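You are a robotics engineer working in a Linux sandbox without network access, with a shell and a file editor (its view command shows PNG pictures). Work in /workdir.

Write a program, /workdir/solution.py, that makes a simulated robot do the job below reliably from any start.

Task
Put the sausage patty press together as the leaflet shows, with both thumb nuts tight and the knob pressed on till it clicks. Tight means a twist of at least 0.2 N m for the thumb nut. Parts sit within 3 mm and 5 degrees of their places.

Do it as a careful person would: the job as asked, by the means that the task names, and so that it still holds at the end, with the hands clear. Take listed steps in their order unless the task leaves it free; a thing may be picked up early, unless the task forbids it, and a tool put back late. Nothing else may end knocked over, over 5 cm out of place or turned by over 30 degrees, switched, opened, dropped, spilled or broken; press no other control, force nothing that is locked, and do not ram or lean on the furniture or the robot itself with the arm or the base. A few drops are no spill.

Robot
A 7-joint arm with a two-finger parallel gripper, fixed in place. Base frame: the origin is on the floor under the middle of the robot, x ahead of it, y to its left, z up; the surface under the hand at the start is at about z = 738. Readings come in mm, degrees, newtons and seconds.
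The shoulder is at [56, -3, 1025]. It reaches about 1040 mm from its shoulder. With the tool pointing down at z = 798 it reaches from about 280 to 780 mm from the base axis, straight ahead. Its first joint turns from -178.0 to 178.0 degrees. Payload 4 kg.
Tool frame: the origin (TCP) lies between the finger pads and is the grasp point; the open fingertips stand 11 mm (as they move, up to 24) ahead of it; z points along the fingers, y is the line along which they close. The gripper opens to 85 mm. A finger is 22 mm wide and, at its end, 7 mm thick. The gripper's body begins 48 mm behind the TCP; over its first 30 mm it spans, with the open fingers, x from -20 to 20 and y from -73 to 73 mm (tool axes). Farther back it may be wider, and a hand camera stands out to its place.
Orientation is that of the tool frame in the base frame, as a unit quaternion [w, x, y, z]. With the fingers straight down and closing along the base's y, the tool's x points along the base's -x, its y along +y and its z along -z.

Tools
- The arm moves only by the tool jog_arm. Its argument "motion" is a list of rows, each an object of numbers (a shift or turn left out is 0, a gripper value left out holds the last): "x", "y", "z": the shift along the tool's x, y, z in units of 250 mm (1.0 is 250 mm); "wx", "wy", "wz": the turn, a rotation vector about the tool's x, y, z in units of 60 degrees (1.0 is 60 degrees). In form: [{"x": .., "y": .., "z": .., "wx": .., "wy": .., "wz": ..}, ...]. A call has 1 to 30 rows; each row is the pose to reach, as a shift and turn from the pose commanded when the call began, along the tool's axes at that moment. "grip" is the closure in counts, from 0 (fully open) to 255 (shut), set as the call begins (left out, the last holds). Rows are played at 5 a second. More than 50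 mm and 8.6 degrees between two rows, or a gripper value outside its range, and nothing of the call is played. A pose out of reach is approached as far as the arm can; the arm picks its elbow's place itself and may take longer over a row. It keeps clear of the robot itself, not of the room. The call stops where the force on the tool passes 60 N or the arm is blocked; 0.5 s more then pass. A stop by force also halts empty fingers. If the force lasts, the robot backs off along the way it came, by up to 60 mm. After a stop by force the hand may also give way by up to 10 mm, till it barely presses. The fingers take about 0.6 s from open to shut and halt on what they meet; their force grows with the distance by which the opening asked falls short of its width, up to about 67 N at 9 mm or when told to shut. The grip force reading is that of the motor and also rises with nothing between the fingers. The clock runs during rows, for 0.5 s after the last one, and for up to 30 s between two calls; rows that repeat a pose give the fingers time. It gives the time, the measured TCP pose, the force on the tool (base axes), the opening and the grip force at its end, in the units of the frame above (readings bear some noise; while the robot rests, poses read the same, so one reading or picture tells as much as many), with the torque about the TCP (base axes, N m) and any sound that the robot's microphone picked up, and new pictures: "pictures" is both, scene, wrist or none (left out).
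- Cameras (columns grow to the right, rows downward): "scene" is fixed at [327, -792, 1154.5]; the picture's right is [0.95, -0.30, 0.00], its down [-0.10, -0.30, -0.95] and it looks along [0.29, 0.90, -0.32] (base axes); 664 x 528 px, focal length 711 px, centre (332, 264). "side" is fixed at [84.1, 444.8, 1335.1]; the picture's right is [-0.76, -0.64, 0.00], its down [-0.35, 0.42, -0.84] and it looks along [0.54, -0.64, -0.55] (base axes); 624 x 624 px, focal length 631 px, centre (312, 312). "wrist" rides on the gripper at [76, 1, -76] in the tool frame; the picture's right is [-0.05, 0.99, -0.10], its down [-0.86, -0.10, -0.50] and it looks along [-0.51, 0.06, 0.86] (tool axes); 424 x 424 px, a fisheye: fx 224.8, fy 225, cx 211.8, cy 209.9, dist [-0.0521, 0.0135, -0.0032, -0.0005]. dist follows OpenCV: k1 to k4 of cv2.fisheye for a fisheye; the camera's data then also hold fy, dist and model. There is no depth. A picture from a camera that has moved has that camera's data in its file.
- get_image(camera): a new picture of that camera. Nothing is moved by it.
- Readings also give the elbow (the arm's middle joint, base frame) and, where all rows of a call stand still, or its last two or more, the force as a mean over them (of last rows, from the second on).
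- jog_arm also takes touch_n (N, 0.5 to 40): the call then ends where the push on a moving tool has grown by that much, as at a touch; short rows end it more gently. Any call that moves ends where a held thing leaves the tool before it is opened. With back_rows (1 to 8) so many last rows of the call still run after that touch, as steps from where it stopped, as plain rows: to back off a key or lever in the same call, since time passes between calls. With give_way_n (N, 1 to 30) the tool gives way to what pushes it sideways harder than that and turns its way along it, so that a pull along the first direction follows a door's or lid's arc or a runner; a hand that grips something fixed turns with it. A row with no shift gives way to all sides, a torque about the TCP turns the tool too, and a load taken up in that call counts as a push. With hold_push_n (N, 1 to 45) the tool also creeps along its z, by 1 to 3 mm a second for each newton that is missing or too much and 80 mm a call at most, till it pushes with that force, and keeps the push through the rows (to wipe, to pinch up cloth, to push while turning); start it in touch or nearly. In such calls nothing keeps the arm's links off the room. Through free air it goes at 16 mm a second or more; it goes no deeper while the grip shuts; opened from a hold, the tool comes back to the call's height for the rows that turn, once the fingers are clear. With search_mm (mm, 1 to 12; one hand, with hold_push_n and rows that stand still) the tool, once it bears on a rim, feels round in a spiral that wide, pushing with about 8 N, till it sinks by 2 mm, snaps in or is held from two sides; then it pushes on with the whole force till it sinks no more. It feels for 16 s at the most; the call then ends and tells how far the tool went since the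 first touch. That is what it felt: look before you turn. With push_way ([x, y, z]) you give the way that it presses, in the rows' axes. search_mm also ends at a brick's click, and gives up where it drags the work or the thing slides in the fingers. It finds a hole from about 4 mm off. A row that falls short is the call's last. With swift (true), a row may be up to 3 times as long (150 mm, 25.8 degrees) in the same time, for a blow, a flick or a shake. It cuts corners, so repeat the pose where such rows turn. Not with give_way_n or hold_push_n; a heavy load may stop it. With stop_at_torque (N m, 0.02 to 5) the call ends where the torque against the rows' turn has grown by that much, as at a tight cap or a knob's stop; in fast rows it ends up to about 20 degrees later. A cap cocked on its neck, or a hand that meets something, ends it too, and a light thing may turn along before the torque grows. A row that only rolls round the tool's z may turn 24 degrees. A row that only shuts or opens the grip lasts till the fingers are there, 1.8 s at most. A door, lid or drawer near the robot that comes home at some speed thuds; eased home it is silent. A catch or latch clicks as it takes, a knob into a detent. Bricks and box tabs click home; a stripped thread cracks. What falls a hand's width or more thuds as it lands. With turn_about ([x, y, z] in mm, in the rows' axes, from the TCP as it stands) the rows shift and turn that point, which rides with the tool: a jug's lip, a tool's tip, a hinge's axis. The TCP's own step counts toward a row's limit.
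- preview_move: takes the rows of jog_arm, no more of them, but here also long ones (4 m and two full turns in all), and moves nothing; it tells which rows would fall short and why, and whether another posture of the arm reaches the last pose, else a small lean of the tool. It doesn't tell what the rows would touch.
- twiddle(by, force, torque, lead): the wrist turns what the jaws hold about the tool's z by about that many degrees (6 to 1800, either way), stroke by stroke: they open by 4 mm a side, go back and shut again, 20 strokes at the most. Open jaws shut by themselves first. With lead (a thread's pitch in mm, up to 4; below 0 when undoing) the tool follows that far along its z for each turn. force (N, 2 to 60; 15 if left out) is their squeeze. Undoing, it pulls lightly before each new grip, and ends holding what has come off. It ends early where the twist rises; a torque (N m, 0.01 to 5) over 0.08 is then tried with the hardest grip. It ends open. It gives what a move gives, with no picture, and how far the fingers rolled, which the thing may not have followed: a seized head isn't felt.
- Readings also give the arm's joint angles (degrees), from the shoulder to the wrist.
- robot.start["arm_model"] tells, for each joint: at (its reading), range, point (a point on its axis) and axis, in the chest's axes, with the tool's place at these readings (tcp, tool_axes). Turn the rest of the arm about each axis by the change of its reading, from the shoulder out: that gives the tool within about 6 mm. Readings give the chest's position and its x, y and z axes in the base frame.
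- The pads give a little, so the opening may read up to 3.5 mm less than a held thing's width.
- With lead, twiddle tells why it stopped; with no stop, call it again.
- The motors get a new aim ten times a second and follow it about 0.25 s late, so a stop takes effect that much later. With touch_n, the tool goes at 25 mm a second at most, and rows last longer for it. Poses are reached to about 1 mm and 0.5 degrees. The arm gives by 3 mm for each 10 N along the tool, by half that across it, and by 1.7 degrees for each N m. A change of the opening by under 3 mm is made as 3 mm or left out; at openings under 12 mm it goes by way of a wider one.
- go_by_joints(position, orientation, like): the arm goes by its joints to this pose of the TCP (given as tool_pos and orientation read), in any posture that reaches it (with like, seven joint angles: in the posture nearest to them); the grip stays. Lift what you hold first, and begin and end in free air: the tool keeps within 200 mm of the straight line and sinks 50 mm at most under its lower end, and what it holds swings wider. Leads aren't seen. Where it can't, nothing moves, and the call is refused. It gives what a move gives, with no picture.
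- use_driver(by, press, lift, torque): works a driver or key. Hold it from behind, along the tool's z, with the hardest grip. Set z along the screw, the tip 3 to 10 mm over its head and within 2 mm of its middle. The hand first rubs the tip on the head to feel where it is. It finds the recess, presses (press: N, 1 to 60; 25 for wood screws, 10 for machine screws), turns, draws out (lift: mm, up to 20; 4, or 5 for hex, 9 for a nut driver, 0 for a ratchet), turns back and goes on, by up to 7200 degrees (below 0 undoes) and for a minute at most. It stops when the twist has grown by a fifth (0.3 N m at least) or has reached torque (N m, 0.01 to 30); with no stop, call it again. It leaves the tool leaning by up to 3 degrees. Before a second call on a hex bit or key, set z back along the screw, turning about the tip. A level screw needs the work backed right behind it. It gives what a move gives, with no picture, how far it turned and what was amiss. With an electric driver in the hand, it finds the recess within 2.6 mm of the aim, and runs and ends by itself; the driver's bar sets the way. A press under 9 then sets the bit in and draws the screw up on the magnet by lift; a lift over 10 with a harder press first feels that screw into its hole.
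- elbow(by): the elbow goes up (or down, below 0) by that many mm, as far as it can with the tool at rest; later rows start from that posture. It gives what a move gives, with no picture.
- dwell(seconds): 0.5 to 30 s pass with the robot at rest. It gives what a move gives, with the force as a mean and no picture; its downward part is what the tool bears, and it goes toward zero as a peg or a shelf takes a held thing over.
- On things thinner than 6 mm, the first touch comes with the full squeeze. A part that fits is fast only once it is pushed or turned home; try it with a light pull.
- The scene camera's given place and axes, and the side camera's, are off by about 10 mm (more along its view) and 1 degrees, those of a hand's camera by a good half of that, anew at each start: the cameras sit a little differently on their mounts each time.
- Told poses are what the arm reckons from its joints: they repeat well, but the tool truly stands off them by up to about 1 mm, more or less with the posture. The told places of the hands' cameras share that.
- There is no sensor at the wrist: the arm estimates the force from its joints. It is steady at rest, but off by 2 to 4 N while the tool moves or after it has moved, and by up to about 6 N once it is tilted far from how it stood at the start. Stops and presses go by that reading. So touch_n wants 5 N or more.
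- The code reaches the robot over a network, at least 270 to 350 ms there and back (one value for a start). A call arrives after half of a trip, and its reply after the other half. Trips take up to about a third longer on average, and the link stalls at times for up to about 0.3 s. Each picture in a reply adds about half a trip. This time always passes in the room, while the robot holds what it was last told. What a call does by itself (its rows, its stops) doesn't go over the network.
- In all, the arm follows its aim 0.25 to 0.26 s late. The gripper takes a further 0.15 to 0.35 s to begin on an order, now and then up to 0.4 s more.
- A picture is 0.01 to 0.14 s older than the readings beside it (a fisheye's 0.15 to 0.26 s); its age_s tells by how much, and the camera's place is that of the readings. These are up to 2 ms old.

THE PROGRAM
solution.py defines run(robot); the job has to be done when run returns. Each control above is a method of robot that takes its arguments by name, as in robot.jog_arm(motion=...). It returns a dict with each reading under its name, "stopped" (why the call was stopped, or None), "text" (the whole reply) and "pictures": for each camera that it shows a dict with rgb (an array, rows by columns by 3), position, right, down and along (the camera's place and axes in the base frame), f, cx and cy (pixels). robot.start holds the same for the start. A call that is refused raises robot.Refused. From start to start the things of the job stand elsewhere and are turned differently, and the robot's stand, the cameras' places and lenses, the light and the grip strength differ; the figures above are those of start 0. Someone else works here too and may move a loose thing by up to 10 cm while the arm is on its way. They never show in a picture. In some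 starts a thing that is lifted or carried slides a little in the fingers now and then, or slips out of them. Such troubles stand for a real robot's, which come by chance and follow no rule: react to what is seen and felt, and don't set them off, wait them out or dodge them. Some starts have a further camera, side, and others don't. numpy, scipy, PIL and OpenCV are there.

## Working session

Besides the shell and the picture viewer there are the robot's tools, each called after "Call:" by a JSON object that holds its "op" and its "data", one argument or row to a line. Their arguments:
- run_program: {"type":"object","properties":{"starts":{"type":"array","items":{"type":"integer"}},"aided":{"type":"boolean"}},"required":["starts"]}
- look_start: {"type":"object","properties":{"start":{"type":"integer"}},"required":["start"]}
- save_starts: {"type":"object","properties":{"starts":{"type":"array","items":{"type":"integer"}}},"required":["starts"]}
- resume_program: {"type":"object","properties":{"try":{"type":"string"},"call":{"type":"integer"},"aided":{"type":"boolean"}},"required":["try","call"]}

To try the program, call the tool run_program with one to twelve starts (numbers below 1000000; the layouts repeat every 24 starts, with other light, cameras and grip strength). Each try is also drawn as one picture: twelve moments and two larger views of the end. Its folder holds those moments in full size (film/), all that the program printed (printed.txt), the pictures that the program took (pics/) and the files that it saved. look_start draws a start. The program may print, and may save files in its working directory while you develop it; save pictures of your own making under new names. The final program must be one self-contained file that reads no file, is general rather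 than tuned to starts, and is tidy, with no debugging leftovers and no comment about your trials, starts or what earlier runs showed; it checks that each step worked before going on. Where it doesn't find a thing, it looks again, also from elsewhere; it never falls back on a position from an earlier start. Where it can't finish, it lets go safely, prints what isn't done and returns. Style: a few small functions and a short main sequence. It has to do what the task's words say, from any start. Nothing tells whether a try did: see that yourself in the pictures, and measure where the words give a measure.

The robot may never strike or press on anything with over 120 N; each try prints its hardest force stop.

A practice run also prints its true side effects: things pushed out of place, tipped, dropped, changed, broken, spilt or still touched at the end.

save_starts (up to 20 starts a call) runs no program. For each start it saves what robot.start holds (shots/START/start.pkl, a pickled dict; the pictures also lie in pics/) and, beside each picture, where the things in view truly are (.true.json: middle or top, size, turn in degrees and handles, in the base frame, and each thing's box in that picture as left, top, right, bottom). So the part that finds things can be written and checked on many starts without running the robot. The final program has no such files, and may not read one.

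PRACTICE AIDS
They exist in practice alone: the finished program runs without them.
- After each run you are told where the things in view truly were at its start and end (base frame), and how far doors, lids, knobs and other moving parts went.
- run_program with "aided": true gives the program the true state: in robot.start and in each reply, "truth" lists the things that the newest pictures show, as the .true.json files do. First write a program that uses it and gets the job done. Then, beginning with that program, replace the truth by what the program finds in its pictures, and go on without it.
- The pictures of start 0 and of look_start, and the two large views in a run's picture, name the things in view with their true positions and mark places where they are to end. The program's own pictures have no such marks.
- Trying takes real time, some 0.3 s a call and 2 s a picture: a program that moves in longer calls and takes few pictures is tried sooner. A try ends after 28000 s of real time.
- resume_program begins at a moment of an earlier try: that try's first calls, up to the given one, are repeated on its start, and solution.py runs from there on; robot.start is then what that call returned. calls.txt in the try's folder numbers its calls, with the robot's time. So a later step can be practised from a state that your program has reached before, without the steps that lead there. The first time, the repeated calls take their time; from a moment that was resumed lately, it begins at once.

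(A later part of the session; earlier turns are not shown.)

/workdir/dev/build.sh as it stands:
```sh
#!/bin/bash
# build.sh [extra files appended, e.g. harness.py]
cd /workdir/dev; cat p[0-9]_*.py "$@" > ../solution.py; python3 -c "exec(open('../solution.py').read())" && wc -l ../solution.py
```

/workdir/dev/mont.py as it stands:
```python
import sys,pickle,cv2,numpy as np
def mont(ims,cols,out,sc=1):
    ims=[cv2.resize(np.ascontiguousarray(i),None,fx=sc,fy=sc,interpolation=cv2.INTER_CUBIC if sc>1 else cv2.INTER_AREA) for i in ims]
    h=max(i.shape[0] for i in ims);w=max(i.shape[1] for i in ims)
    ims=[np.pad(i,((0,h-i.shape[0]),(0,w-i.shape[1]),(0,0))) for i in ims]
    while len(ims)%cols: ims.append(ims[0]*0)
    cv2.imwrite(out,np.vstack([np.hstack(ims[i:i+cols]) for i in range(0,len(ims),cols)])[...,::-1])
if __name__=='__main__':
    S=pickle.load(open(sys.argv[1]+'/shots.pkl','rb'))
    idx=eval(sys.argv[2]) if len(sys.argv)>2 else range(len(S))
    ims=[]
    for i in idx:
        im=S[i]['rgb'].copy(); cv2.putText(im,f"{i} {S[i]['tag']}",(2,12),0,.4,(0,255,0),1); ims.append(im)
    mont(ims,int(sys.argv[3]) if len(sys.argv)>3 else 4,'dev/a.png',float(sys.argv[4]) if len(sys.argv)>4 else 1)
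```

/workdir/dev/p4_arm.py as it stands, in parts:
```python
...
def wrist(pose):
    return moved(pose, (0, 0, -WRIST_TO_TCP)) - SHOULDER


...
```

Call:
{"op": "run_program", "data": {
  "starts": [1064,1065,1066,1067,1068,1069,1070,1071,1072,1073,1074,1075]
}}

```text
start 1064: the program ran to its end; ended at 2892 s after 1336 calls; force stops 0; side effects: press plunger on the floor; picture: runs/056_start1064/film.png
truly, at the start (base frame, mm): press base middle [623.0, 203.0, 798.0], turned -89.0 degrees; grooved disc middle [748.0, 144.0, 754.0], turned -155.0 degrees; patty ring middle [486.0, 330.0, 764.0], turned -125.0 degrees; plunger middle [490.0, 537.0, 798.0], turned -11.0 degrees; cross bar middle [679.0, 380.0, 754.0], turned -100.0 degrees; thumb nut middle [497.0, 190.0, 755.0], turned 7.0 degrees; thumb nut middle [568.0, 457.0, 755.0], turned -169.0 degrees; press knob middle [595.0, 545.0, 764.0], turned 90.0 degrees; biscuit bottom middle [554.0, -89.0, 759.0], turned 170.0 degrees; biscuit bottom middle [633.0, -103.0, 759.0], turned -120.0 degrees; sausage patty middle [568.0, -13.0, 757.0], turned -165.0 degrees; small sheet pan middle [640.0, -65.0, 751.0], turned -100.0 degrees; freezer tray middle [570.0, -327.0, 755.0], turned -72.0 degrees; sausage patty middle [647.0, -27.0, 757.0], turned -95.0 degrees; biscuit bottom middle [713.0, -117.0, 759.0], turned -50.0 degrees; tray cover middle [735.0, -320.0, 793.0], turned -87.0 degrees
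truly, at the end (base frame, mm): press base middle [623.0, 203.0, 798.0], turned -89.0 degrees; grooved disc middle [623.0, 204.0, 770.0], turned -17.0 degrees; patty ring middle [623.0, 204.0, 781.0], turned -124.0 degrees; plunger middle [702.0, 689.0, 22.0], turned -23.0 degrees; cross bar middle [679.0, 380.0, 754.0], turned -100.0 degrees; thumb nut middle [495.0, 188.0, 755.0], turned 10.0 degrees; thumb nut middle [568.0, 457.0, 755.0], turned -169.0 degrees; press knob middle [595.0, 545.0, 764.0], turned 90.0 degrees; sausage patty middle [568.0, -13.0, 757.0], turned -165.0 degrees; sausage patty middle [647.0, -27.0, 757.0], turned -95.0 degrees; small sheet pan middle [640.0, -65.0, 751.0], turned -100.0 degrees; biscuit bottom middle [554.0, -89.0, 759.0], turned 170.0 degrees; sausage patty middle [726.0, -41.0, 757.0], turned -25.0 degrees; biscuit bottom middle [633.0, -103.0, 759.0], turned -120.0 degrees; leaflet middle [891.0, 304.0, 871.0], turned -86.0 degrees; biscuit bottom middle [713.0, -117.0, 759.0], turned -50.0 degrees
Trying again: the grooved disc is not seen on its seat.
Trying again: the held thing left the tool.
Trying again: the plunger could not be gripped.
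Trying again: the plunger could not be gripped.
Trying again: the plunger is nowhere to be seen.
Trying again: the plunger is nowhere to be seen.
Trying again: the plunger is nowhere to be seen.
Trying again: the plunger is nowhere to be seen.
Trying again: the plunger is nowhere to be seen.
Trying again: the plunger is nowhere to be seen.
Trying again: the plunger is nowhere to be seen.
Trying again: the plunger is nowhere to be seen.
Trying again: the plunger is nowhere to be seen.
Trying again: the plunger is nowhere to be seen.
Trying again: the plunger is nowhere to be seen.
Not done: the plunger could not be put on. Parts not on the press: plunger, cross bar, first thumb nut, second thumb nut, knob.

start 1065: the program ran to its end; ended at 1105 s after 354 calls; force stops 0; side effects: none; picture: runs/056_start1065/film.png
truly, at the start (base frame, mm): press base middle [623.0, 188.0, 794.0], turned 152.0 degrees; grooved disc middle [528.0, 385.0, 750.0], turned 121.0 degrees; patty ring middle [616.0, 81.0, 761.0], turned 87.0 degrees; plunger middle [636.0, 388.0, 794.0], turned -134.0 degrees; cross bar middle [782.0, 60.0, 750.0], turned 123.0 degrees; thumb nut middle [695.0, 40.0, 751.0], turned -135.0 degrees; thumb nut middle [748.0, 3.0, 751.0], turned -43.0 degrees; press knob middle [776.0, 251.0, 760.0], turned -53.0 degrees; sausage patty middle [602.0, -212.0, 755.0], turned -123.0 degrees; sausage patty middle [671.0, -168.0, 755.0], turned -53.0 degrees
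truly, at the end (base frame, mm): press base middle [624.0, 188.0, 794.0], turned 152.0 degrees; grooved disc middle [625.0, 188.0, 767.0], turned -160.0 degrees; patty ring middle [625.0, 188.0, 777.0], turned 89.0 degrees; plunger middle [625.0, 188.0, 822.0], turned -163.0 degrees; cross bar middle [625.0, 188.0, 824.0], turned 152.0 degrees; thumb nut middle [575.0, 213.0, 838.0], turned -4.0 degrees; thumb nut middle [673.0, 162.0, 838.0], turned -13.0 degrees; press knob middle [625.0, 188.0, 877.0], turned -51.0 degrees; sausage patty middle [740.0, -124.0, 755.0], turned 17.0 degrees; sausage patty middle [671.0, -168.0, 755.0], turned -53.0 degrees
The press is put together: both nuts are tight and the knob has clicked.

start 1066: the program ran to its end; ended at 1190 s after 400 calls; force stops 0; side effects: none; picture: runs/056_start1066/film.png
truly, at the start (base frame, mm): press base middle [654.0, 353.0, 786.0], turned 170.0 degrees; grooved disc middle [532.0, 559.0, 741.0], turned 75.0 degrees; patty ring middle [455.0, 286.0, 752.0], turned -69.0 degrees; plunger middle [409.0, 521.0, 786.0], turned 78.0 degrees; cross bar middle [671.0, 527.0, 741.0], turned 104.0 degrees; thumb nut middle [716.0, 198.0, 742.0], turned -159.0 degrees; thumb nut middle [572.0, 104.0, 742.0], turned -82.0 degrees; press knob middle [640.0, 179.0, 751.0], turned 16.0 degrees; sausage patty middle [558.0, -1.0, 745.0], turned -131.0 degrees; sausage patty middle [633.0, 33.0, 745.0], turned -61.0 degrees; biscuit bottom middle [589.0, -69.0, 745.0], turned -156.0 degrees; small sheet pan middle [648.0, -1.0, 738.0], turned -66.0 degrees; biscuit bottom middle [664.0, -35.0, 745.0], turned -86.0 degrees; sausage patty middle [707.0, 67.0, 745.0], turned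 9.0 degrees; biscuit bottom middle [738.0, -1.0, 745.0], turned -16.0 degrees
truly, at the end (base frame, mm): press base middle [621.0, 338.0, 786.0], turned 167.0 degrees; grooved disc middle [622.0, 338.0, 758.0], turned 33.0 degrees; patty ring middle [622.0, 339.0, 769.0], turned -96.0 degrees; plunger middle [622.0, 339.0, 815.0], turned 36.0 degrees; cross bar middle [621.0, 339.0, 817.0], turned -13.0 degrees; thumb nut middle [677.0, 326.0, 831.0], turned -95.0 degrees; thumb nut middle [566.0, 350.0, 831.0], turned -146.0 degrees; press knob middle [622.0, 339.0, 871.0], turned 33.0 degrees; leaflet middle [880.0, 369.0, 866.0], turned -84.0 degrees; sausage patty middle [633.0, 33.0, 745.0], turned -61.0 degrees; sausage patty middle [707.0, 67.0, 745.0], turned 9.0 degrees; sausage patty middle [558.0, -1.0, 745.0], turned -131.0 degrees; small sheet pan middle [648.0, -1.0, 738.0], turned -66.0 degrees; biscuit bottom middle [664.0, -35.0, 745.0], turned -86.0 degrees; biscuit bottom middle [738.0, -1.0, 745.0], turned -16.0 degrees
The press is put together: both nuts are tight and the knob has clicked.

start 1067: the program ran to its end; ended at 1260 s after 497 calls; force stops 0; side effects: none; picture: runs/056_start1067/film.png
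truly, at the start (base frame, mm): press base middle [452.0, 352.0, 794.0], turned -22.0 degrees; grooved disc middle [624.0, 333.0, 750.0], turned 13.0 degrees; patty ring middle [712.0, 209.0, 760.0], turned 155.0 degrees; plunger middle [733.0, 481.0, 794.0], turned 120.0 degrees; cross bar middle [717.0, 45.0, 750.0], turned 128.0 degrees; thumb nut middle [635.0, 461.0, 751.0], turned -115.0 degrees; thumb nut middle [496.0, -32.0, 751.0], turned -71.0 degrees; press knob middle [564.0, 236.0, 760.0], turned -19.0 degrees; sausage patty middle [589.0, -96.0, 754.0], turned -152.0 degrees; sausage patty middle [669.0, -92.0, 754.0], turned -82.0 degrees; biscuit bottom middle [593.0, -175.0, 755.0], turned -177.0 degrees
truly, at the end (base frame, mm): press base middle [453.0, 353.0, 794.0], turned -23.0 degrees; grooved disc middle [453.0, 353.0, 766.0], turned 6.0 degrees; patty ring middle [453.0, 353.0, 777.0], turned 159.0 degrees; plunger middle [454.0, 353.0, 822.0], turned -51.0 degrees; cross bar middle [453.0, 353.0, 824.0], turned 158.0 degrees; thumb nut middle [504.0, 331.0, 838.0], turned -174.0 degrees; thumb nut middle [401.0, 374.0, 838.0], turned -128.0 degrees; press knob middle [454.0, 353.0, 877.0], turned 31.0 degrees
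Trying again: the held thing left the tool.
Trying again: the held thing left the tool.
Trying again: the held thing left the tool.
Trying again: the held thing left the tool.
The press is put together: both nuts are tight and the knob has clicked.

start 1068: the program ran to its end; ended at 1068 s after 348 calls; force stops 0; side effects: none; picture: runs/056_start1068/film.png
truly, at the start (base frame, mm): press base middle [560.0, -13.0, 791.0], turned -172.0 degrees; grooved disc middle [640.0, 110.0, 745.0], turned -113.0 degrees; patty ring middle [712.0, 162.0, 756.0], turned 79.0 degrees; plunger middle [501.0, 132.0, 791.0], turned 2.0 degrees; cross bar middle [712.0, -23.0, 745.0], turned -72.0 degrees; thumb nut middle [626.0, 375.0, 746.0], turned 155.0 degrees; thumb nut middle [564.0, 224.0, 746.0], turned 148.0 degrees; press knob middle [691.0, 240.0, 756.0], turned -48.0 degrees
truly, at the end (base frame, mm): press base middle [560.0, -13.0, 791.0], turned -172.0 degrees; grooved disc middle [561.0, -12.0, 762.0], turned -180.0 degrees; patty ring middle [561.0, -12.0, 774.0], turned 116.0 degrees; plunger middle [561.0, -12.0, 821.0], turned -20.0 degrees; cross bar middle [561.0, -12.0, 823.0], turned 8.0 degrees; thumb nut middle [502.0, -21.0, 838.0], turned 39.0 degrees; thumb nut middle [618.0, -4.0, 838.0], turned 78.0 degrees; press knob middle [561.0, -12.0, 879.0], turned -70.0 degrees; sausage patty middle [588.0, -198.0, 748.0], turned -156.0 degrees; sausage patty middle [665.0, -200.0, 748.0], turned -86.0 degrees; biscuit bottom middle [586.0, -272.0, 750.0], turned 179.0 degrees; small sheet pan middle [664.0, -236.0, 742.0], turned -91.0 degrees; biscuit bottom middle [663.0, -273.0, 750.0], turned -111.0 degrees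; sausage patty middle [742.0, -201.0, 748.0], turned -16.0 degrees
The press is put together: both nuts are tight and the knob has clicked.

start 1069: the program ran to its end; ended at 870 s after 293 calls; force stops 0; side effects: none; picture: runs/056_start1069/film.png
truly, at the start (base frame, mm): press base middle [490.0, -12.0, 784.0], turned -53.0 degrees; grooved disc middle [552.0, 193.0, 738.0], turned -45.0 degrees; patty ring middle [752.0, -15.0, 749.0], turned -87.0 degrees; plunger middle [583.0, 331.0, 784.0], turned -142.0 degrees; cross bar middle [674.0, 94.0, 739.0], turned -168.0 degrees; thumb nut middle [696.0, 308.0, 740.0], turned -61.0 degrees; thumb nut middle [635.0, 225.0, 740.0], turned 62.0 degrees; press knob middle [749.0, 247.0, 749.0], turned -7.0 degrees; sausage patty middle [543.0, -200.0, 743.0], turned -135.0 degrees; sausage patty middle [620.0, -173.0, 743.0], turned -65.0 degrees; small sheet pan middle [633.0, -209.0, 736.0], turned -70.0 degrees; sausage patty middle [696.0, -146.0, 743.0], turned 5.0 degrees; biscuit bottom middle [569.0, -272.0, 743.0], turned -160.0 degrees; biscuit bottom middle [645.0, -244.0, 743.0], turned -90.0 degrees; biscuit bottom middle [722.0, -217.0, 743.0], turned -20.0 degrees
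truly, at the end (base frame, mm): press base middle [490.0, -12.0, 784.0], turned -53.0 degrees; grooved disc middle [490.0, -13.0, 756.0], turned -68.0 degrees; patty ring middle [491.0, -12.0, 767.0], turned -141.0 degrees; plunger middle [492.0, -12.0, 815.0], turned 165.0 degrees; cross bar middle [491.0, -12.0, 816.0], turned 127.0 degrees; thumb nut middle [525.0, -59.0, 831.0], turned -162.0 degrees; thumb nut middle [455.0, 34.0, 831.0], turned -25.0 degrees; press knob middle [492.0, -12.0, 872.0], turned -30.0 degrees; sausage patty middle [543.0, -200.0, 743.0], turned -135.0 degrees; sausage patty middle [620.0, -173.0, 743.0], turned -65.0 degrees; small sheet pan middle [633.0, -209.0, 736.0], turned -70.0 degrees; biscuit bottom middle [569.0, -272.0, 743.0], turned -160.0 degrees; sausage patty middle [696.0, -146.0, 743.0], turned 5.0 degrees; biscuit bottom middle [645.0, -244.0, 743.0], turned -90.0 degrees
The press is put together: both nuts are tight and the knob has clicked.

start 1070: the program ran to its end; ended at 1029 s after 336 calls; force stops 0; side effects: none; picture: runs/056_start1070/film.png
truly, at the start (base frame, mm): press base middle [691.0, 215.0, 798.0], turned -8.0 degrees; grooved disc middle [750.0, 80.0, 751.0], turned -87.0 degrees; patty ring middle [496.0, -59.0, 762.0], turned -93.0 degrees; plunger middle [576.0, 347.0, 798.0], turned -154.0 degrees; cross bar middle [465.0, 106.0, 751.0], turned 61.0 degrees; thumb nut middle [607.0, 432.0, 752.0], turned 174.0 degrees; thumb nut middle [566.0, 188.0, 752.0], turned 95.0 degrees; press knob middle [684.0, 434.0, 762.0], turned 34.0 degrees; sausage patty middle [626.0, -76.0, 755.0], turned -137.0 degrees; biscuit bottom middle [651.0, -149.0, 755.0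], turned -162.0 degrees; sausage patty middle [702.0, -51.0, 755.0], turned -67.0 degrees; small sheet pan middle [714.0, -88.0, 748.0], turned -72.0 degrees; biscuit bottom middle [726.0, -125.0, 755.0], turned -92.0 degrees; sausage patty middle [777.0, -26.0, 755.0], turned 3.0 degrees; biscuit bottom middle [802.0, -100.0, 755.0], turned -22.0 degrees; freezer tray middle [653.0, -403.0, 752.0], turned -80.0 degrees
truly, at the end (base frame, mm): press base middle [669.0, 209.0, 798.0], turned -11.0 degrees; grooved disc middle [669.0, 209.0, 769.0], turned 159.0 degrees; patty ring middle [670.0, 210.0, 780.0], turned -59.0 degrees; plunger middle [670.0, 210.0, 829.0], turned -165.0 degrees; cross bar middle [670.0, 210.0, 831.0], turned -11.0 degrees; thumb nut middle [610.0, 220.0, 846.0], turned -1.0 degrees; thumb nut middle [728.0, 198.0, 846.0], turned 176.0 degrees; press knob middle [670.0, 210.0, 889.0], turned 8.0 degrees; sausage patty middle [702.0, -51.0, 755.0], turned -67.0 degrees; leaflet middle [909.0, 272.0, 872.0], turned -82.0 degrees; sausage patty middle [626.0, -76.0, 755.0], turned -137.0 degrees; sausage patty middle [777.0, -26.0, 755.0], turned 3.0 degrees; small sheet pan middle [714.0, -88.0, 748.0], turned -72.0 degrees; biscuit bottom middle [726.0, -125.0, 755.0], turned -92.0 degrees; biscuit bottom middle [651.0, -149.0, 755.0], turned -162.0 degrees; biscuit bottom middle [802.0, -100.0, 755.0], turned -22.0 degrees
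The press is put together: both nuts are tight and the knob has clicked.

start 1071: the program ran to its end; ended at 967 s after 305 calls; force stops 0; side effects: none; picture: runs/056_start1071/film.png
truly, at the start (base frame, mm): press base middle [546.0, 141.0, 792.0], turned 159.0 degrees; grooved disc middle [455.0, 349.0, 748.0], turned 89.0 degrees; patty ring middle [604.0, 366.0, 758.0], turned -83.0 degrees; plunger middle [465.0, 492.0, 792.0], turned -109.0 degrees; cross bar middle [712.0, 309.0, 748.0], turned -91.0 degrees; thumb nut middle [630.0, 458.0, 749.0], turned 79.0 degrees; thumb nut middle [380.0, 30.0, 749.0], turned -54.0 degrees; press knob middle [711.0, 116.0, 758.0], turned 11.0 degrees
truly, at the end (base frame, mm): press base middle [546.0, 142.0, 792.0], turned 160.0 degrees; grooved disc middle [546.0, 142.0, 765.0], turned 69.0 degrees; patty ring middle [547.0, 143.0, 775.0], turned -89.0 degrees; plunger middle [548.0, 143.0, 822.0], turned -143.0 degrees; cross bar middle [547.0, 142.0, 824.0], turned 160.0 degrees; thumb nut middle [493.0, 162.0, 838.0], turned -79.0 degrees; thumb nut middle [599.0, 123.0, 838.0], turned 100.0 degrees; press knob middle [548.0, 143.0, 878.0], turned 52.0 degrees; sausage patty middle [571.0, -50.0, 752.0], turned -147.0 degrees; sausage patty middle [650.0, -39.0, 752.0], turned -77.0 degrees; biscuit bottom middle [582.0, -129.0, 753.0], turned -172.0 degrees; small sheet pan middle [655.0, -79.0, 745.0], turned -82.0 degrees; sausage patty middle [729.0, -28.0, 752.0], turned -7.0 degrees; biscuit bottom middle [661.0, -118.0, 753.0], turned -102.0 degrees; biscuit bottom middle [740.0, -107.0, 753.0], turned -32.0 degrees
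The press is put together: both nuts are tight and the knob has clicked.

start 1072: the program ran to its end; ended at 970 s after 319 calls; force stops 0; side effects: none; picture: runs/056_start1072/film.png
truly, at the start (base frame, mm): press base middle [638.0, -178.0, 795.0], turned -86.0 degrees; grooved disc middle [592.0, -409.0, 751.0], turned -76.0 degrees; patty ring middle [738.0, -2.0, 762.0], turned 138.0 degrees; plunger middle [735.0, -153.0, 795.0], turned -70.0 degrees; cross bar middle [759.0, -300.0, 751.0], turned 119.0 degrees; thumb nut middle [530.0, -110.0, 752.0], turned 72.0 degrees; thumb nut middle [480.0, -431.0, 752.0], turned -25.0 degrees; press knob middle [576.0, -327.0, 761.0], turned -161.0 degrees; sausage patty middle [612.0, -503.0, 755.0], turned -153.0 degrees
truly, at the end (base frame, mm): press base middle [638.0, -178.0, 795.0], turned -86.0 degrees; grooved disc middle [639.0, -179.0, 768.0], turned 153.0 degrees; patty ring middle [639.0, -179.0, 779.0], turned 128.0 degrees; plunger middle [639.0, -179.0, 825.0], turned -65.0 degrees; cross bar middle [639.0, -179.0, 827.0], turned 94.0 degrees; thumb nut middle [634.0, -122.0, 841.0], turned 56.0 degrees; thumb nut middle [642.0, -235.0, 841.0], turned 166.0 degrees; press knob middle [639.0, -179.0, 881.0], turned -172.0 degrees; leaflet middle [944.0, -187.0, 876.0], turned -87.0 degrees; sausage patty middle [612.0, -503.0, 755.0], turned -153.0 degrees
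The press is put together: both nuts are tight and the knob has clicked.

start 1073: the program ran to its end; ended at 1177 s after 381 calls; force stops 0; side effects: none; picture: runs/056_start1073/film.png
truly, at the start (base frame, mm): press base middle [636.0, 249.0, 783.0], turned -99.0 degrees; grooved disc middle [819.0, 85.0, 739.0], turned 72.0 degrees; patty ring middle [472.0, 79.0, 750.0], turned 99.0 degrees; plunger middle [768.0, 282.0, 783.0], turned 13.0 degrees; cross bar middle [639.0, 84.0, 740.0], turned 0.0 degrees; thumb nut middle [738.0, 201.0, 741.0], turned 94.0 degrees; thumb nut middle [544.0, 266.0, 741.0], turned -90.0 degrees; press knob middle [450.0, 298.0, 750.0], turned -62.0 degrees
truly, at the end (base frame, mm): press base middle [637.0, 249.0, 783.0], turned -99.0 degrees; grooved disc middle [637.0, 249.0, 756.0], turned 153.0 degrees; patty ring middle [637.0, 248.0, 767.0], turned 119.0 degrees; plunger middle [637.0, 249.0, 812.0], turned 4.0 degrees; cross bar middle [637.0, 248.0, 814.0], turned 81.0 degrees; thumb nut middle [628.0, 194.0, 828.0], turned 30.0 degrees; thumb nut middle [646.0, 304.0, 828.0], turned 57.0 degrees; press knob middle [637.0, 249.0, 867.0], turned 19.0 degrees; sausage patty middle [607.0, -60.0, 744.0], turned -164.0 degrees; sausage patty middle [685.0, -72.0, 744.0], turned -94.0 degrees; leaflet middle [966.0, 218.0, 857.0], turned -90.0 degrees; biscuit bottom middle [595.0, -133.0, 744.0], turned 171.0 degrees; small sheet pan middle [679.0, -109.0, 737.0], turned -99.0 degrees
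The press is put together: both nuts are tight and the knob has clicked.

start 1074: the program ran to its end; ended at 1097 s after 372 calls; force stops 0; side effects: none; picture: runs/056_start1074/film.png
truly, at the start (base frame, mm): press base middle [603.0, 271.0, 800.0], turned -104.0 degrees; grooved disc middle [659.0, 400.0, 754.0], turned 120.0 degrees; patty ring middle [490.0, 365.0, 765.0], turned 179.0 degrees; plunger middle [723.0, 541.0, 800.0], turned -4.0 degrees; cross bar middle [715.0, 191.0, 755.0], turned -77.0 degrees; thumb nut middle [591.0, 405.0, 756.0], turned -5.0 degrees; thumb nut middle [504.0, 90.0, 756.0], turned -171.0 degrees; press knob middle [470.0, 189.0, 765.0], turned 47.0 degrees; biscuit bottom middle [564.0, -61.0, 759.0], turned 163.0 degrees; biscuit bottom middle [638.0, -84.0, 759.0], turned -127.0 degrees; sausage patty middle [586.0, 10.0, 759.0], turned -172.0 degrees; small sheet pan middle [649.0, -48.0, 752.0], turned -107.0 degrees; sausage patty middle [660.0, -13.0, 759.0], turned -102.0 degrees; biscuit bottom middle [712.0, -107.0, 759.0], turned -57.0 degrees; freezer tray middle [611.0, -383.0, 755.0], turned -103.0 degrees; sausage patty middle [734.0, -36.0, 759.0], turned -32.0 degrees
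truly, at the end (base frame, mm): press base middle [606.0, 272.0, 800.0], turned -111.0 degrees; grooved disc middle [606.0, 272.0, 772.0], turned 114.0 degrees; patty ring middle [606.0, 272.0, 783.0], turned -111.0 degrees; plunger middle [606.0, 272.0, 830.0], turned -55.0 degrees; cross bar middle [605.0, 272.0, 832.0], turned 69.0 degrees; thumb nut middle [627.0, 326.0, 847.0], turned 115.0 degrees; thumb nut middle [585.0, 218.0, 847.0], turned -77.0 degrees; press knob middle [606.0, 272.0, 888.0], turned 11.0 degrees; sausage patty middle [586.0, 10.0, 759.0], turned -172.0 degrees; sausage patty middle [660.0, -13.0, 759.0], turned -102.0 degrees; biscuit bottom middle [564.0, -61.0, 759.0], turned 163.0 degrees; leaflet middle [895.0, 253.0, 873.0], turned -86.0 degrees; small sheet pan middle [649.0, -48.0, 752.0], turned -107.0 degrees; biscuit bottom middle [638.0, -84.0, 759.0], turned -127.0 degrees; sausage patty middle [734.0, -36.0, 759.0], turned -32.0 degrees
Trying again: the held thing left the tool.
The press is put together: both nuts are tight and the knob has clicked.

start 1075: the program ran to its end; ended at 1040 s after 326 calls; force stops 0; side effects: none; picture: runs/056_start1075/film.png
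truly, at the start (base frame, mm): press base middle [561.0, 145.0, 802.0], turned 131.0 degrees; grooved disc middle [520.0, 276.0, 755.0], turned 24.0 degrees; patty ring middle [692.0, 156.0, 766.0], turned -173.0 degrees; plunger middle [628.0, 305.0, 802.0], turned -74.0 degrees; cross bar middle [759.0, 269.0, 755.0], turned 141.0 degrees; thumb nut middle [757.0, 48.0, 756.0], turned -96.0 degrees; thumb nut middle [739.0, 88.0, 756.0], turned -176.0 degrees; press knob middle [783.0, -27.0, 766.0], turned -49.0 degrees; sausage patty middle [883.0, -167.0, 759.0], turned -76.0 degrees; sausage patty middle [899.0, -91.0, 759.0], turned -6.0 degrees
truly, at the end (base frame, mm): press base middle [561.0, 146.0, 802.0], turned 132.0 degrees; grooved disc middle [561.0, 146.0, 773.0], turned 66.0 degrees; patty ring middle [562.0, 146.0, 784.0], turned 123.0 degrees; plunger middle [562.0, 146.0, 832.0], turned -78.0 degrees; cross bar middle [562.0, 145.0, 834.0], turned 131.0 degrees; thumb nut middle [522.0, 190.0, 849.0], turned -14.0 degrees; thumb nut middle [600.0, 102.0, 849.0], turned -125.0 degrees; press knob middle [562.0, 146.0, 891.0], turned 7.0 degrees
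The press is put together: both nuts are tight and the knob has clicked.
```

View /workdir/runs/056_start1064/film.png

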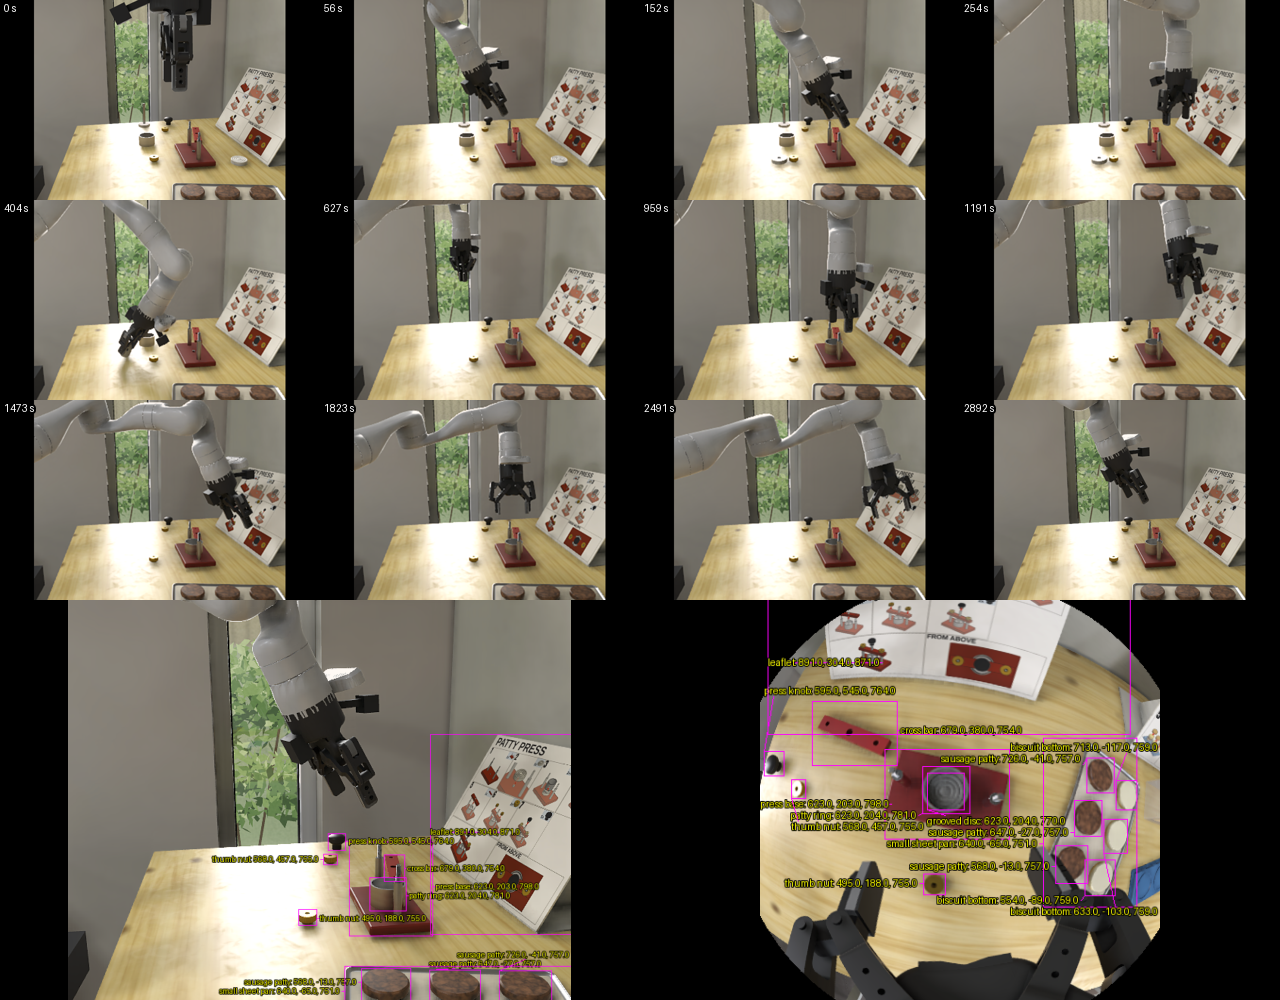

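```bash
cd /workdir; cp solution.py dev/final_056.py; ls runs/056_start1064/pics | wc -l; sed -n '95,260p' runs/056_start1064/calls.txt | cut -c1-170
```

```text
800
95 199.3 s get_image
96 203.8 s jog_arm
97 205.1 s dwell
98 205.4 s get_image
99 211.2 s jog_arm
100 212.5 s dwell
101 212.9 s get_image
102 215.0 s jog_arm
103 216.3 s dwell
104 216.7 s get_image
105 218.7 s jog_arm
106 220.1 s dwell
107 220.4 s get_image
108 222.4 s jog_arm
109 223.8 s dwell
110 224.1 s get_image
111 227.0 s jog_arm
112 228.3 s dwell
113 228.7 s get_image
114 241.0 s jog_arm
115 242.4 s dwell
116 242.7 s get_image
117 247.8 s jog_arm
118 249.1 s dwell
119 249.5 s get_image
120 253.7 s jog_arm
121 255.1 s dwell
122 255.4 s get_image
123 259.9 s jog_arm
124 261.2 s dwell
125 261.5 s get_image
126 268.3 s jog_arm
127 269.6 s dwell
128 270.0 s get_image
129 274.2 s jog_arm
130 275.6 s dwell
131 275.9 s get_image
132 280.1 s jog_arm
133 281.4 s dwell
134 281.8 s get_image
135 284.3 s jog_arm
136 286.4 s jog_arm
137 287.7 s dwell
138 288.0 s get_image
139 289.7 s jog_arm
140 295.1 s jog_arm
141 297.3 s jog_arm
142 298.6 s dwell
143 298.9 s get_image
144 301.2 s jog_arm
145 302.5 s dwell
146 302.9 s get_image
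147 304.1 s jog_arm
148 305.2 s jog_arm
149 310.1 s jog_arm
150 315.6 s jog_arm
151 318.7 s jog_arm
152 320.2 s jog_arm
153 322.6 s jog_arm
154 324.5 s jog_arm
155 326.1 s jog_arm
156 332.2 s jog_arm
157 333.5 s dwell
158 333.9 s get_image
159 338.6 s jog_arm
160 340.0 s dwell
161 340.3 s get_image
162 348.2 s jog_arm
163 349.6 s dwell
164 349.9 s get_image
165 354.1 s jog_arm
166 355.5 s dwell
167 355.8 s get_image
168 360.1 s jog_arm
169 361.4 s dwell
170 361.7 s get_image
171 366.2 s jog_arm
172 367.5 s dwell
173 367.9 s get_image
174 370.1 s jog_arm
175 373.7 s jog_arm
176 375.1 s dwell
177 375.4 s get_image
178 377.1 s jog_arm
179 382.1 s jog_arm
180 384.0 s jog_arm
181 385.4 s dwell
182 385.7 s get_image
183 388.0 s jog_arm
184 389.3 s dwell
185 389.7 s get_image
186 390.9 s jog_arm
187 392.0 s jog_arm
188 395.8 s jog_arm
189 401.2 s jog_arm
190 403.8 s jog_arm
191 405.3 s jog_arm
192 407.9 s jog_arm
193 409.5 s jog_arm
194 411.0 s jog_arm
195 413.4 s jog_arm
196 414.8 s dwell
197 415.1 s get_image
198 419.7 s jog_arm
199 421.1 s dwell
200 421.4 s get_image
201 429.7 s jog_arm
202 431.1 s dwell
203 431.4 s get_image
204 435.6 s jog_arm
205 437.0 s dwell
206 437.3 s get_image
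207 441.6 s jog_arm
208 442.9 s dwell
209 443.2 s get_image
210 445.4 s jog_arm
211 447.3 s jog_arm
212 448.6 s dwell
213 449.0 s get_image
214 450.6 s jog_arm
215 455.6 s jog_arm
216 457.5 s jog_arm
217 458.9 s dwell
218 459.2 s get_image
219 461.5 s jog_arm
220 462.8 s dwell
221 463.2 s get_image
222 464.4 s jog_arm
223 465.5 s jog_arm
224 473.1 s jog_arm
225 478.8 s jog_arm
226 480.9 s jog_arm
227 482.3 s jog_arm
228 484.8 s jog_arm
229 486.7 s jog_arm
230 488.1 s jog_arm
231 490.5 s jog_arm
232 491.9 s dwell
233 492.2 s get_image
234 496.9 s jog_arm
235 498.2 s dwell
236 498.5 s get_image
237 506.1 s jog_arm
238 507.5 s dwell
239 507.8 s get_image
240 512.1 s jog_arm
241 513.4 s dwell
242 513.8 s get_image
243 518.0 s jog_arm
244 519.3 s dwell
245 519.7 s get_image
246 524.2 s jog_arm
247 525.6 s dwell
248 525.9 s get_image
249 528.4 s jog_arm
250 530.7 s jog_arm
251 532.0 s dwell
252 532.4 s get_image
253 534.2 s jog_arm
254 539.7 s jog_arm
255 541.8 s jog_arm
256 543.1 s dwell
257 543.5 s get_image
258 545.8 s jog_arm
259 547.1 s dwell
260 547.5 s get_image
```

```bash
cd /workdir; ls runs/056_start1064/pics | head -6; cat runs/056_start1064/pics/$(ls runs/056_start1064/pics | grep json | sed -n 30p); cd dev; ./build.sh harness.py
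```

```text
000_scene.json
000_scene.png
000_side.json
000_side.png
000_wrist.json
000_wrist.png
{"position": [588.8, 481.7, 1116.0], "right": [-0.083, -0.9945, 0.0641], "down": [-0.9946, 0.0867, 0.0566], "along": [-0.0618, -0.059, -0.9964], "f": 234.3, "cx": 215.1, "cy": 220.9, "fy": 234.4, "dist": [-0.0837, 0.0267, -0.0038, -0.0009], "model": "fisheye", "age_s": 0.192}1248 ../solution.py
```

```bash
cd /workdir/dev; cat > t43.py <<'E'
import sys,glob,cv2,numpy as np
from mont import mont
F=sorted(glob.glob(f'/workdir/runs/{sys.argv[1]}/pics/*wrist.png'),key=lambda f:int(f.split('/')[-1].split('_')[0]))
idx=eval(sys.argv[2]); ims=[]
for i in idx:
    im=cv2.imread(F[i])[...,::-1].copy(); cv2.putText(im,f"{i}:{F[i].split('/')[-1][:4]}",(4,24),0,.9,(0,255,0),2); ims.append(im)
mont(ims,int(sys.argv[3]),'a.png',float(sys.argv[4]))
E
python3 t43.py 056_start1064 "range(68,116)" 8 0.55
```

```text
(no output)
```

View /workdir/dev/a.png

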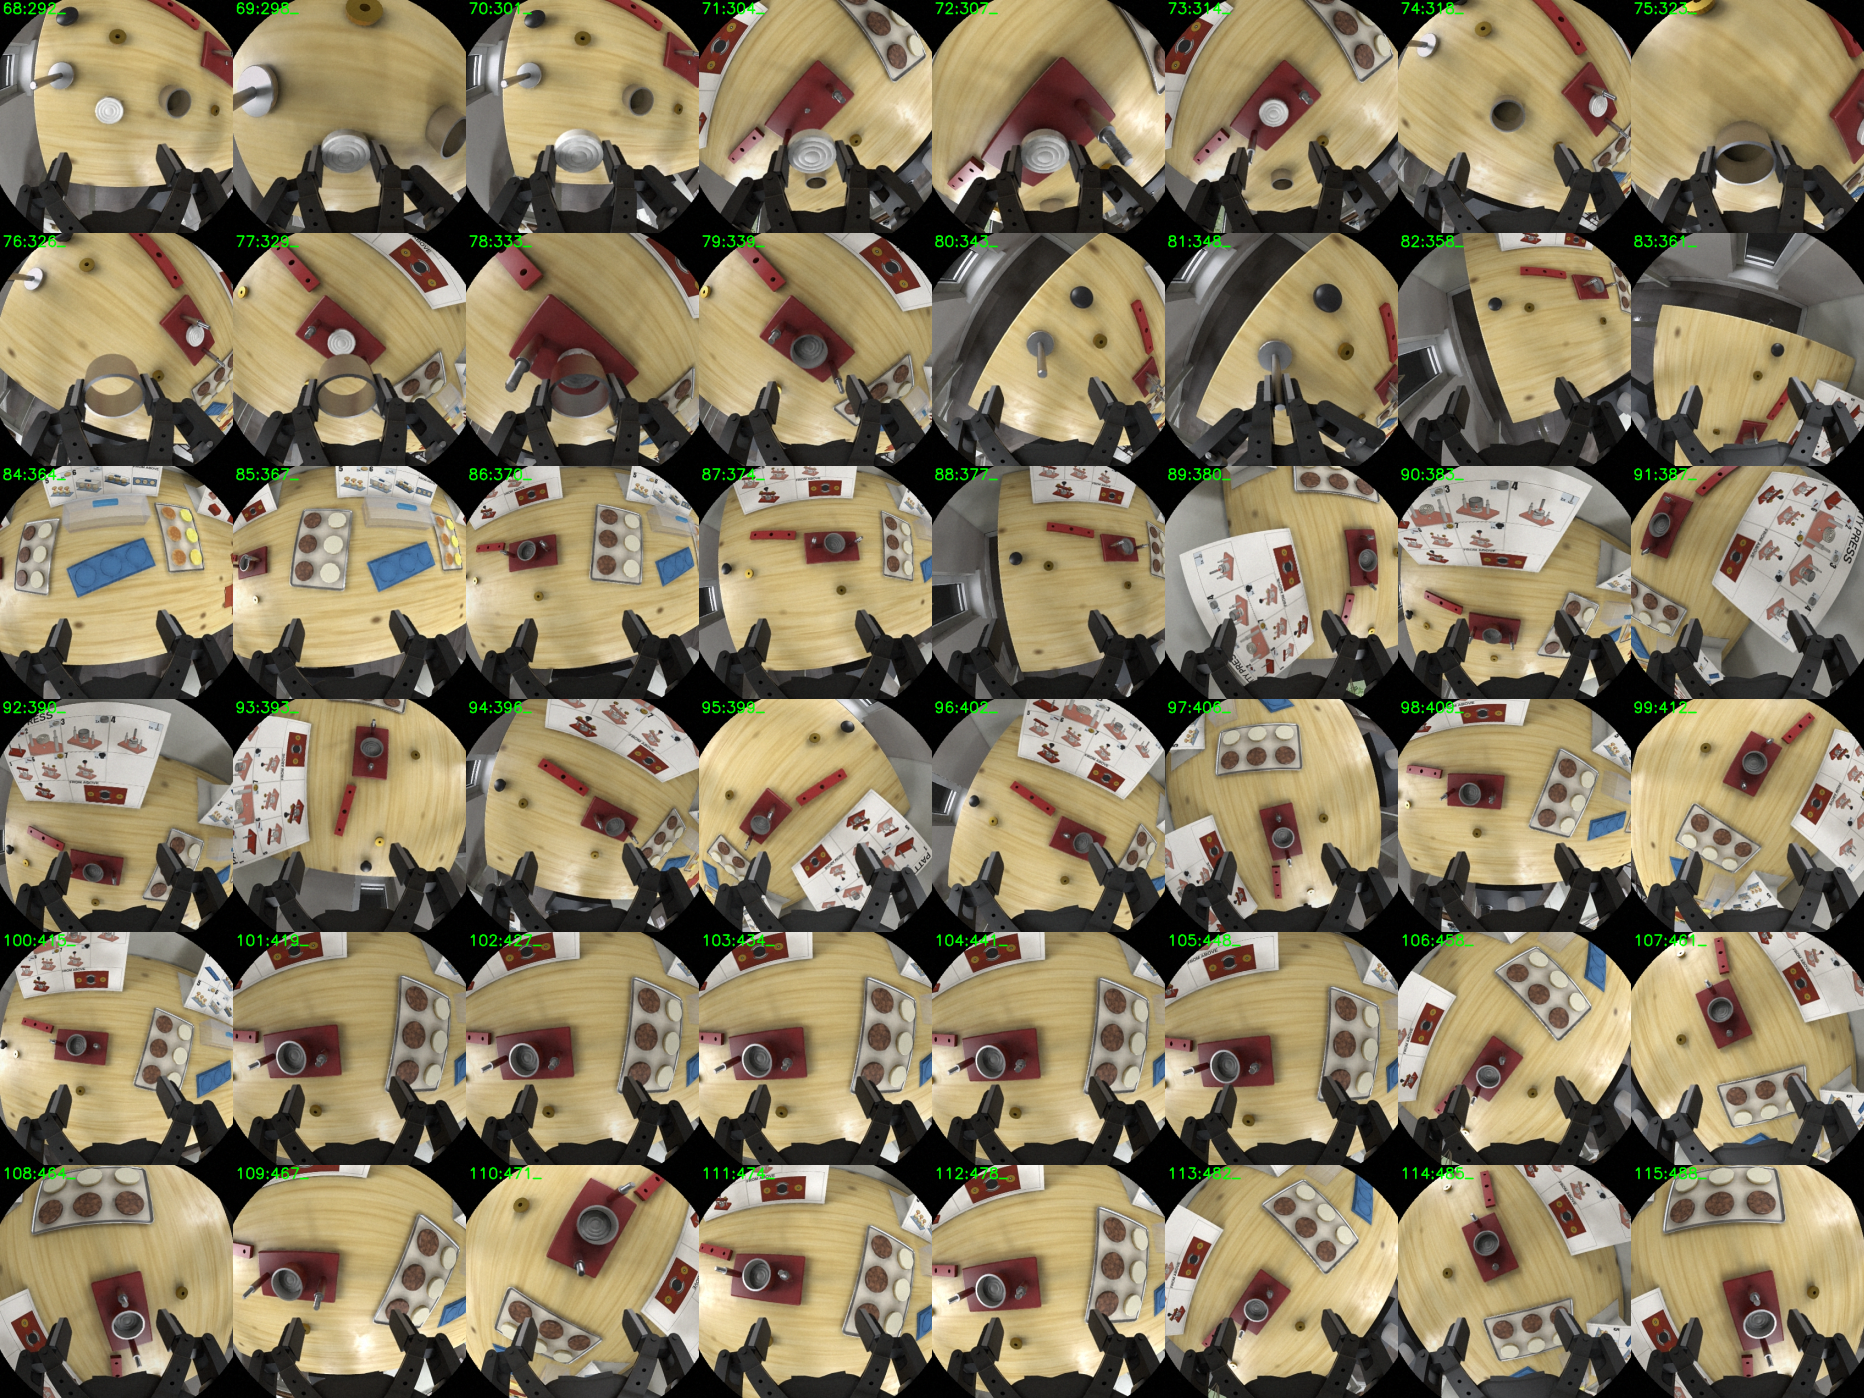

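```bash
cd /workdir/dev; python3 t43.py 056_start1064 "range(10,22)" 4 1; sed -n 28,62p ../runs/056_start1064/calls.txt | tr '\n' ';'
```

```text
28 57.4 s dwell;29 57.7 s get_image;30 72.3 s jog_arm;31 74.7 s jog_arm;32 76.1 s dwell;33 76.4 s get_image;34 78.1 s jog_arm;35 83.5 s jog_arm;36 85.6 s jog_arm;37 87.0 s dwell;38 87.3 s get_image;39 89.8 s jog_arm;40 91.1 s dwell;41 91.5 s get_image;42 95.2 s jog_arm;43 96.5 s dwell;44 96.9 s get_image;45 99.9 s jog_arm;46 101.2 s dwell;47 101.5 s get_image;48 102.9 s jog_arm;49 105.3 s jog_arm;50 106.8 s jog_arm;51 108.6 s jog_arm;52 109.9 s dwell;53 110.3 s get_image;54 111.9 s jog_arm;55 113.0 s jog_arm;56 114.4 s jog_arm;57 115.8 s jog_arm;58 117.2 s dwell;59 117.5 s get_image;60 122.2 s jog_arm;61 123.5 s dwell;62 123.8 s get_image;
```

View /workdir/dev/a.png

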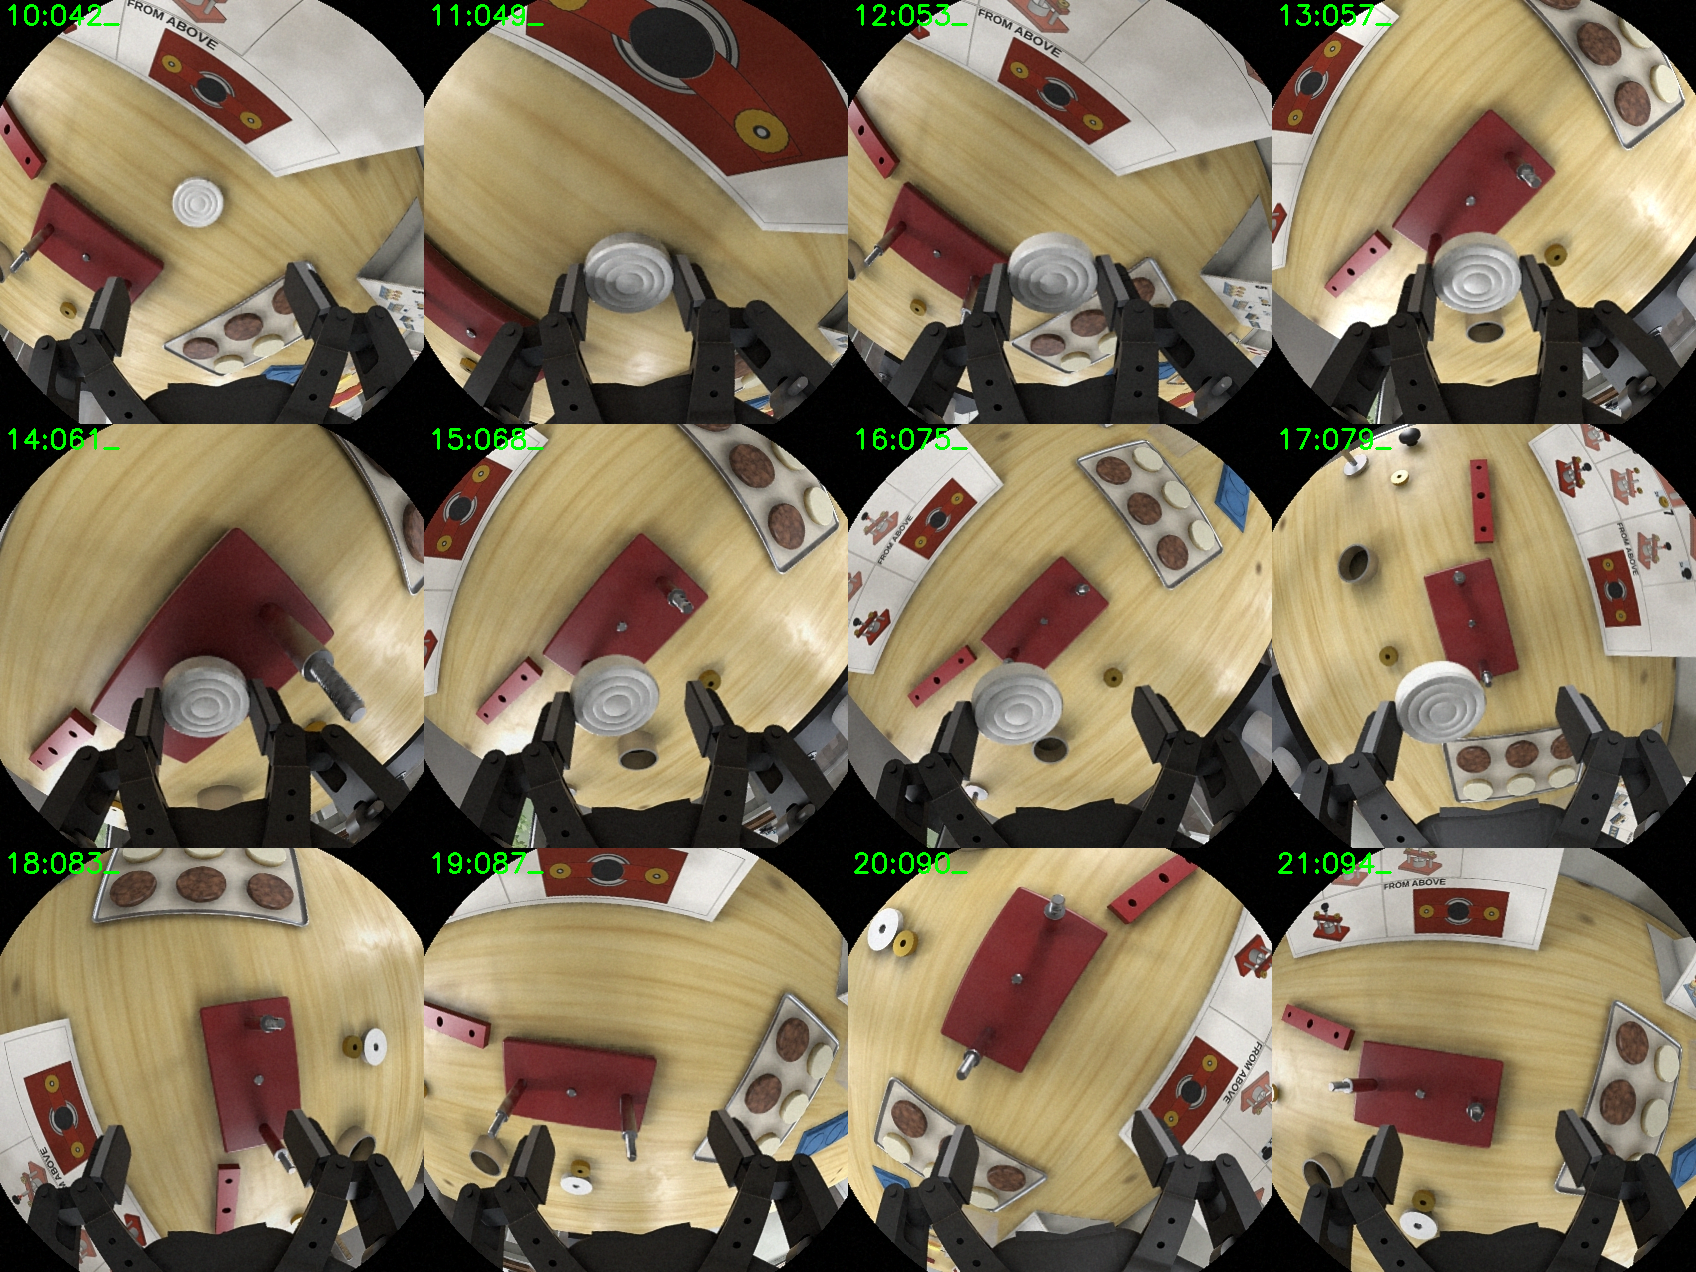

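```bash
cd /workdir; grep -l "not seen on its seat" runs/*/printed.txt; cat runs/0{2[5-9],3[0-6],5[0-6]}_*/printed.txt | grep "Trying again" | sort | uniq -c | sort -rn; ls -d runs/0{18,19,2[5-7],33,36,48,50,52,56}_* | wc -l
```

```text
runs/056_start1064/printed.txt
     73 Trying again: the held thing left the tool.
     23 Trying again: the plunger is nowhere to be seen.
     14 Trying again: the knob does not go onto its seat.
     14 Trying again: the cross bar could not be gripped.
     13 Trying again: the cross bar does not go onto its seat.
     12 Trying again: the cross bar is nowhere to be seen.
     10 Trying again: the second thumb nut does not go onto its seat.
      7 Trying again: the patty ring has slid in the fingers.
      7 Trying again: the knob has slid in the fingers.
      5 Trying again: the first thumb nut has slid in the fingers.
      4 Trying again: the cross bar has slid in the fingers.
      4 Trying again: the base was not where it had been.
      3 Trying again: the hand did not get down to the second thumb nut.
      3 Trying again: the grooved disc has slid in the fingers.
      3 Trying again: the first thumb nut does not go onto its seat.
      2 Trying again: the second thumb nut has slid in the fingers.
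      2 Trying again: the second thumb nut did not come tight.
      2 Trying again: the plunger could not be gripped.
      2 Trying again: the grooved disc is not between the fingers.
      1 Trying again: the plunger is not between the fingers.
      1 Trying again: the plunger has slid in the fingers.
      1 Trying again: the plunger does not go onto its seat.
      1 Trying again: the patty ring is not between the fingers.
      1 Trying again: the hand did not get down to the first thumb nut.
      1 Trying again: the grooved disc is not seen on its seat.
108
```

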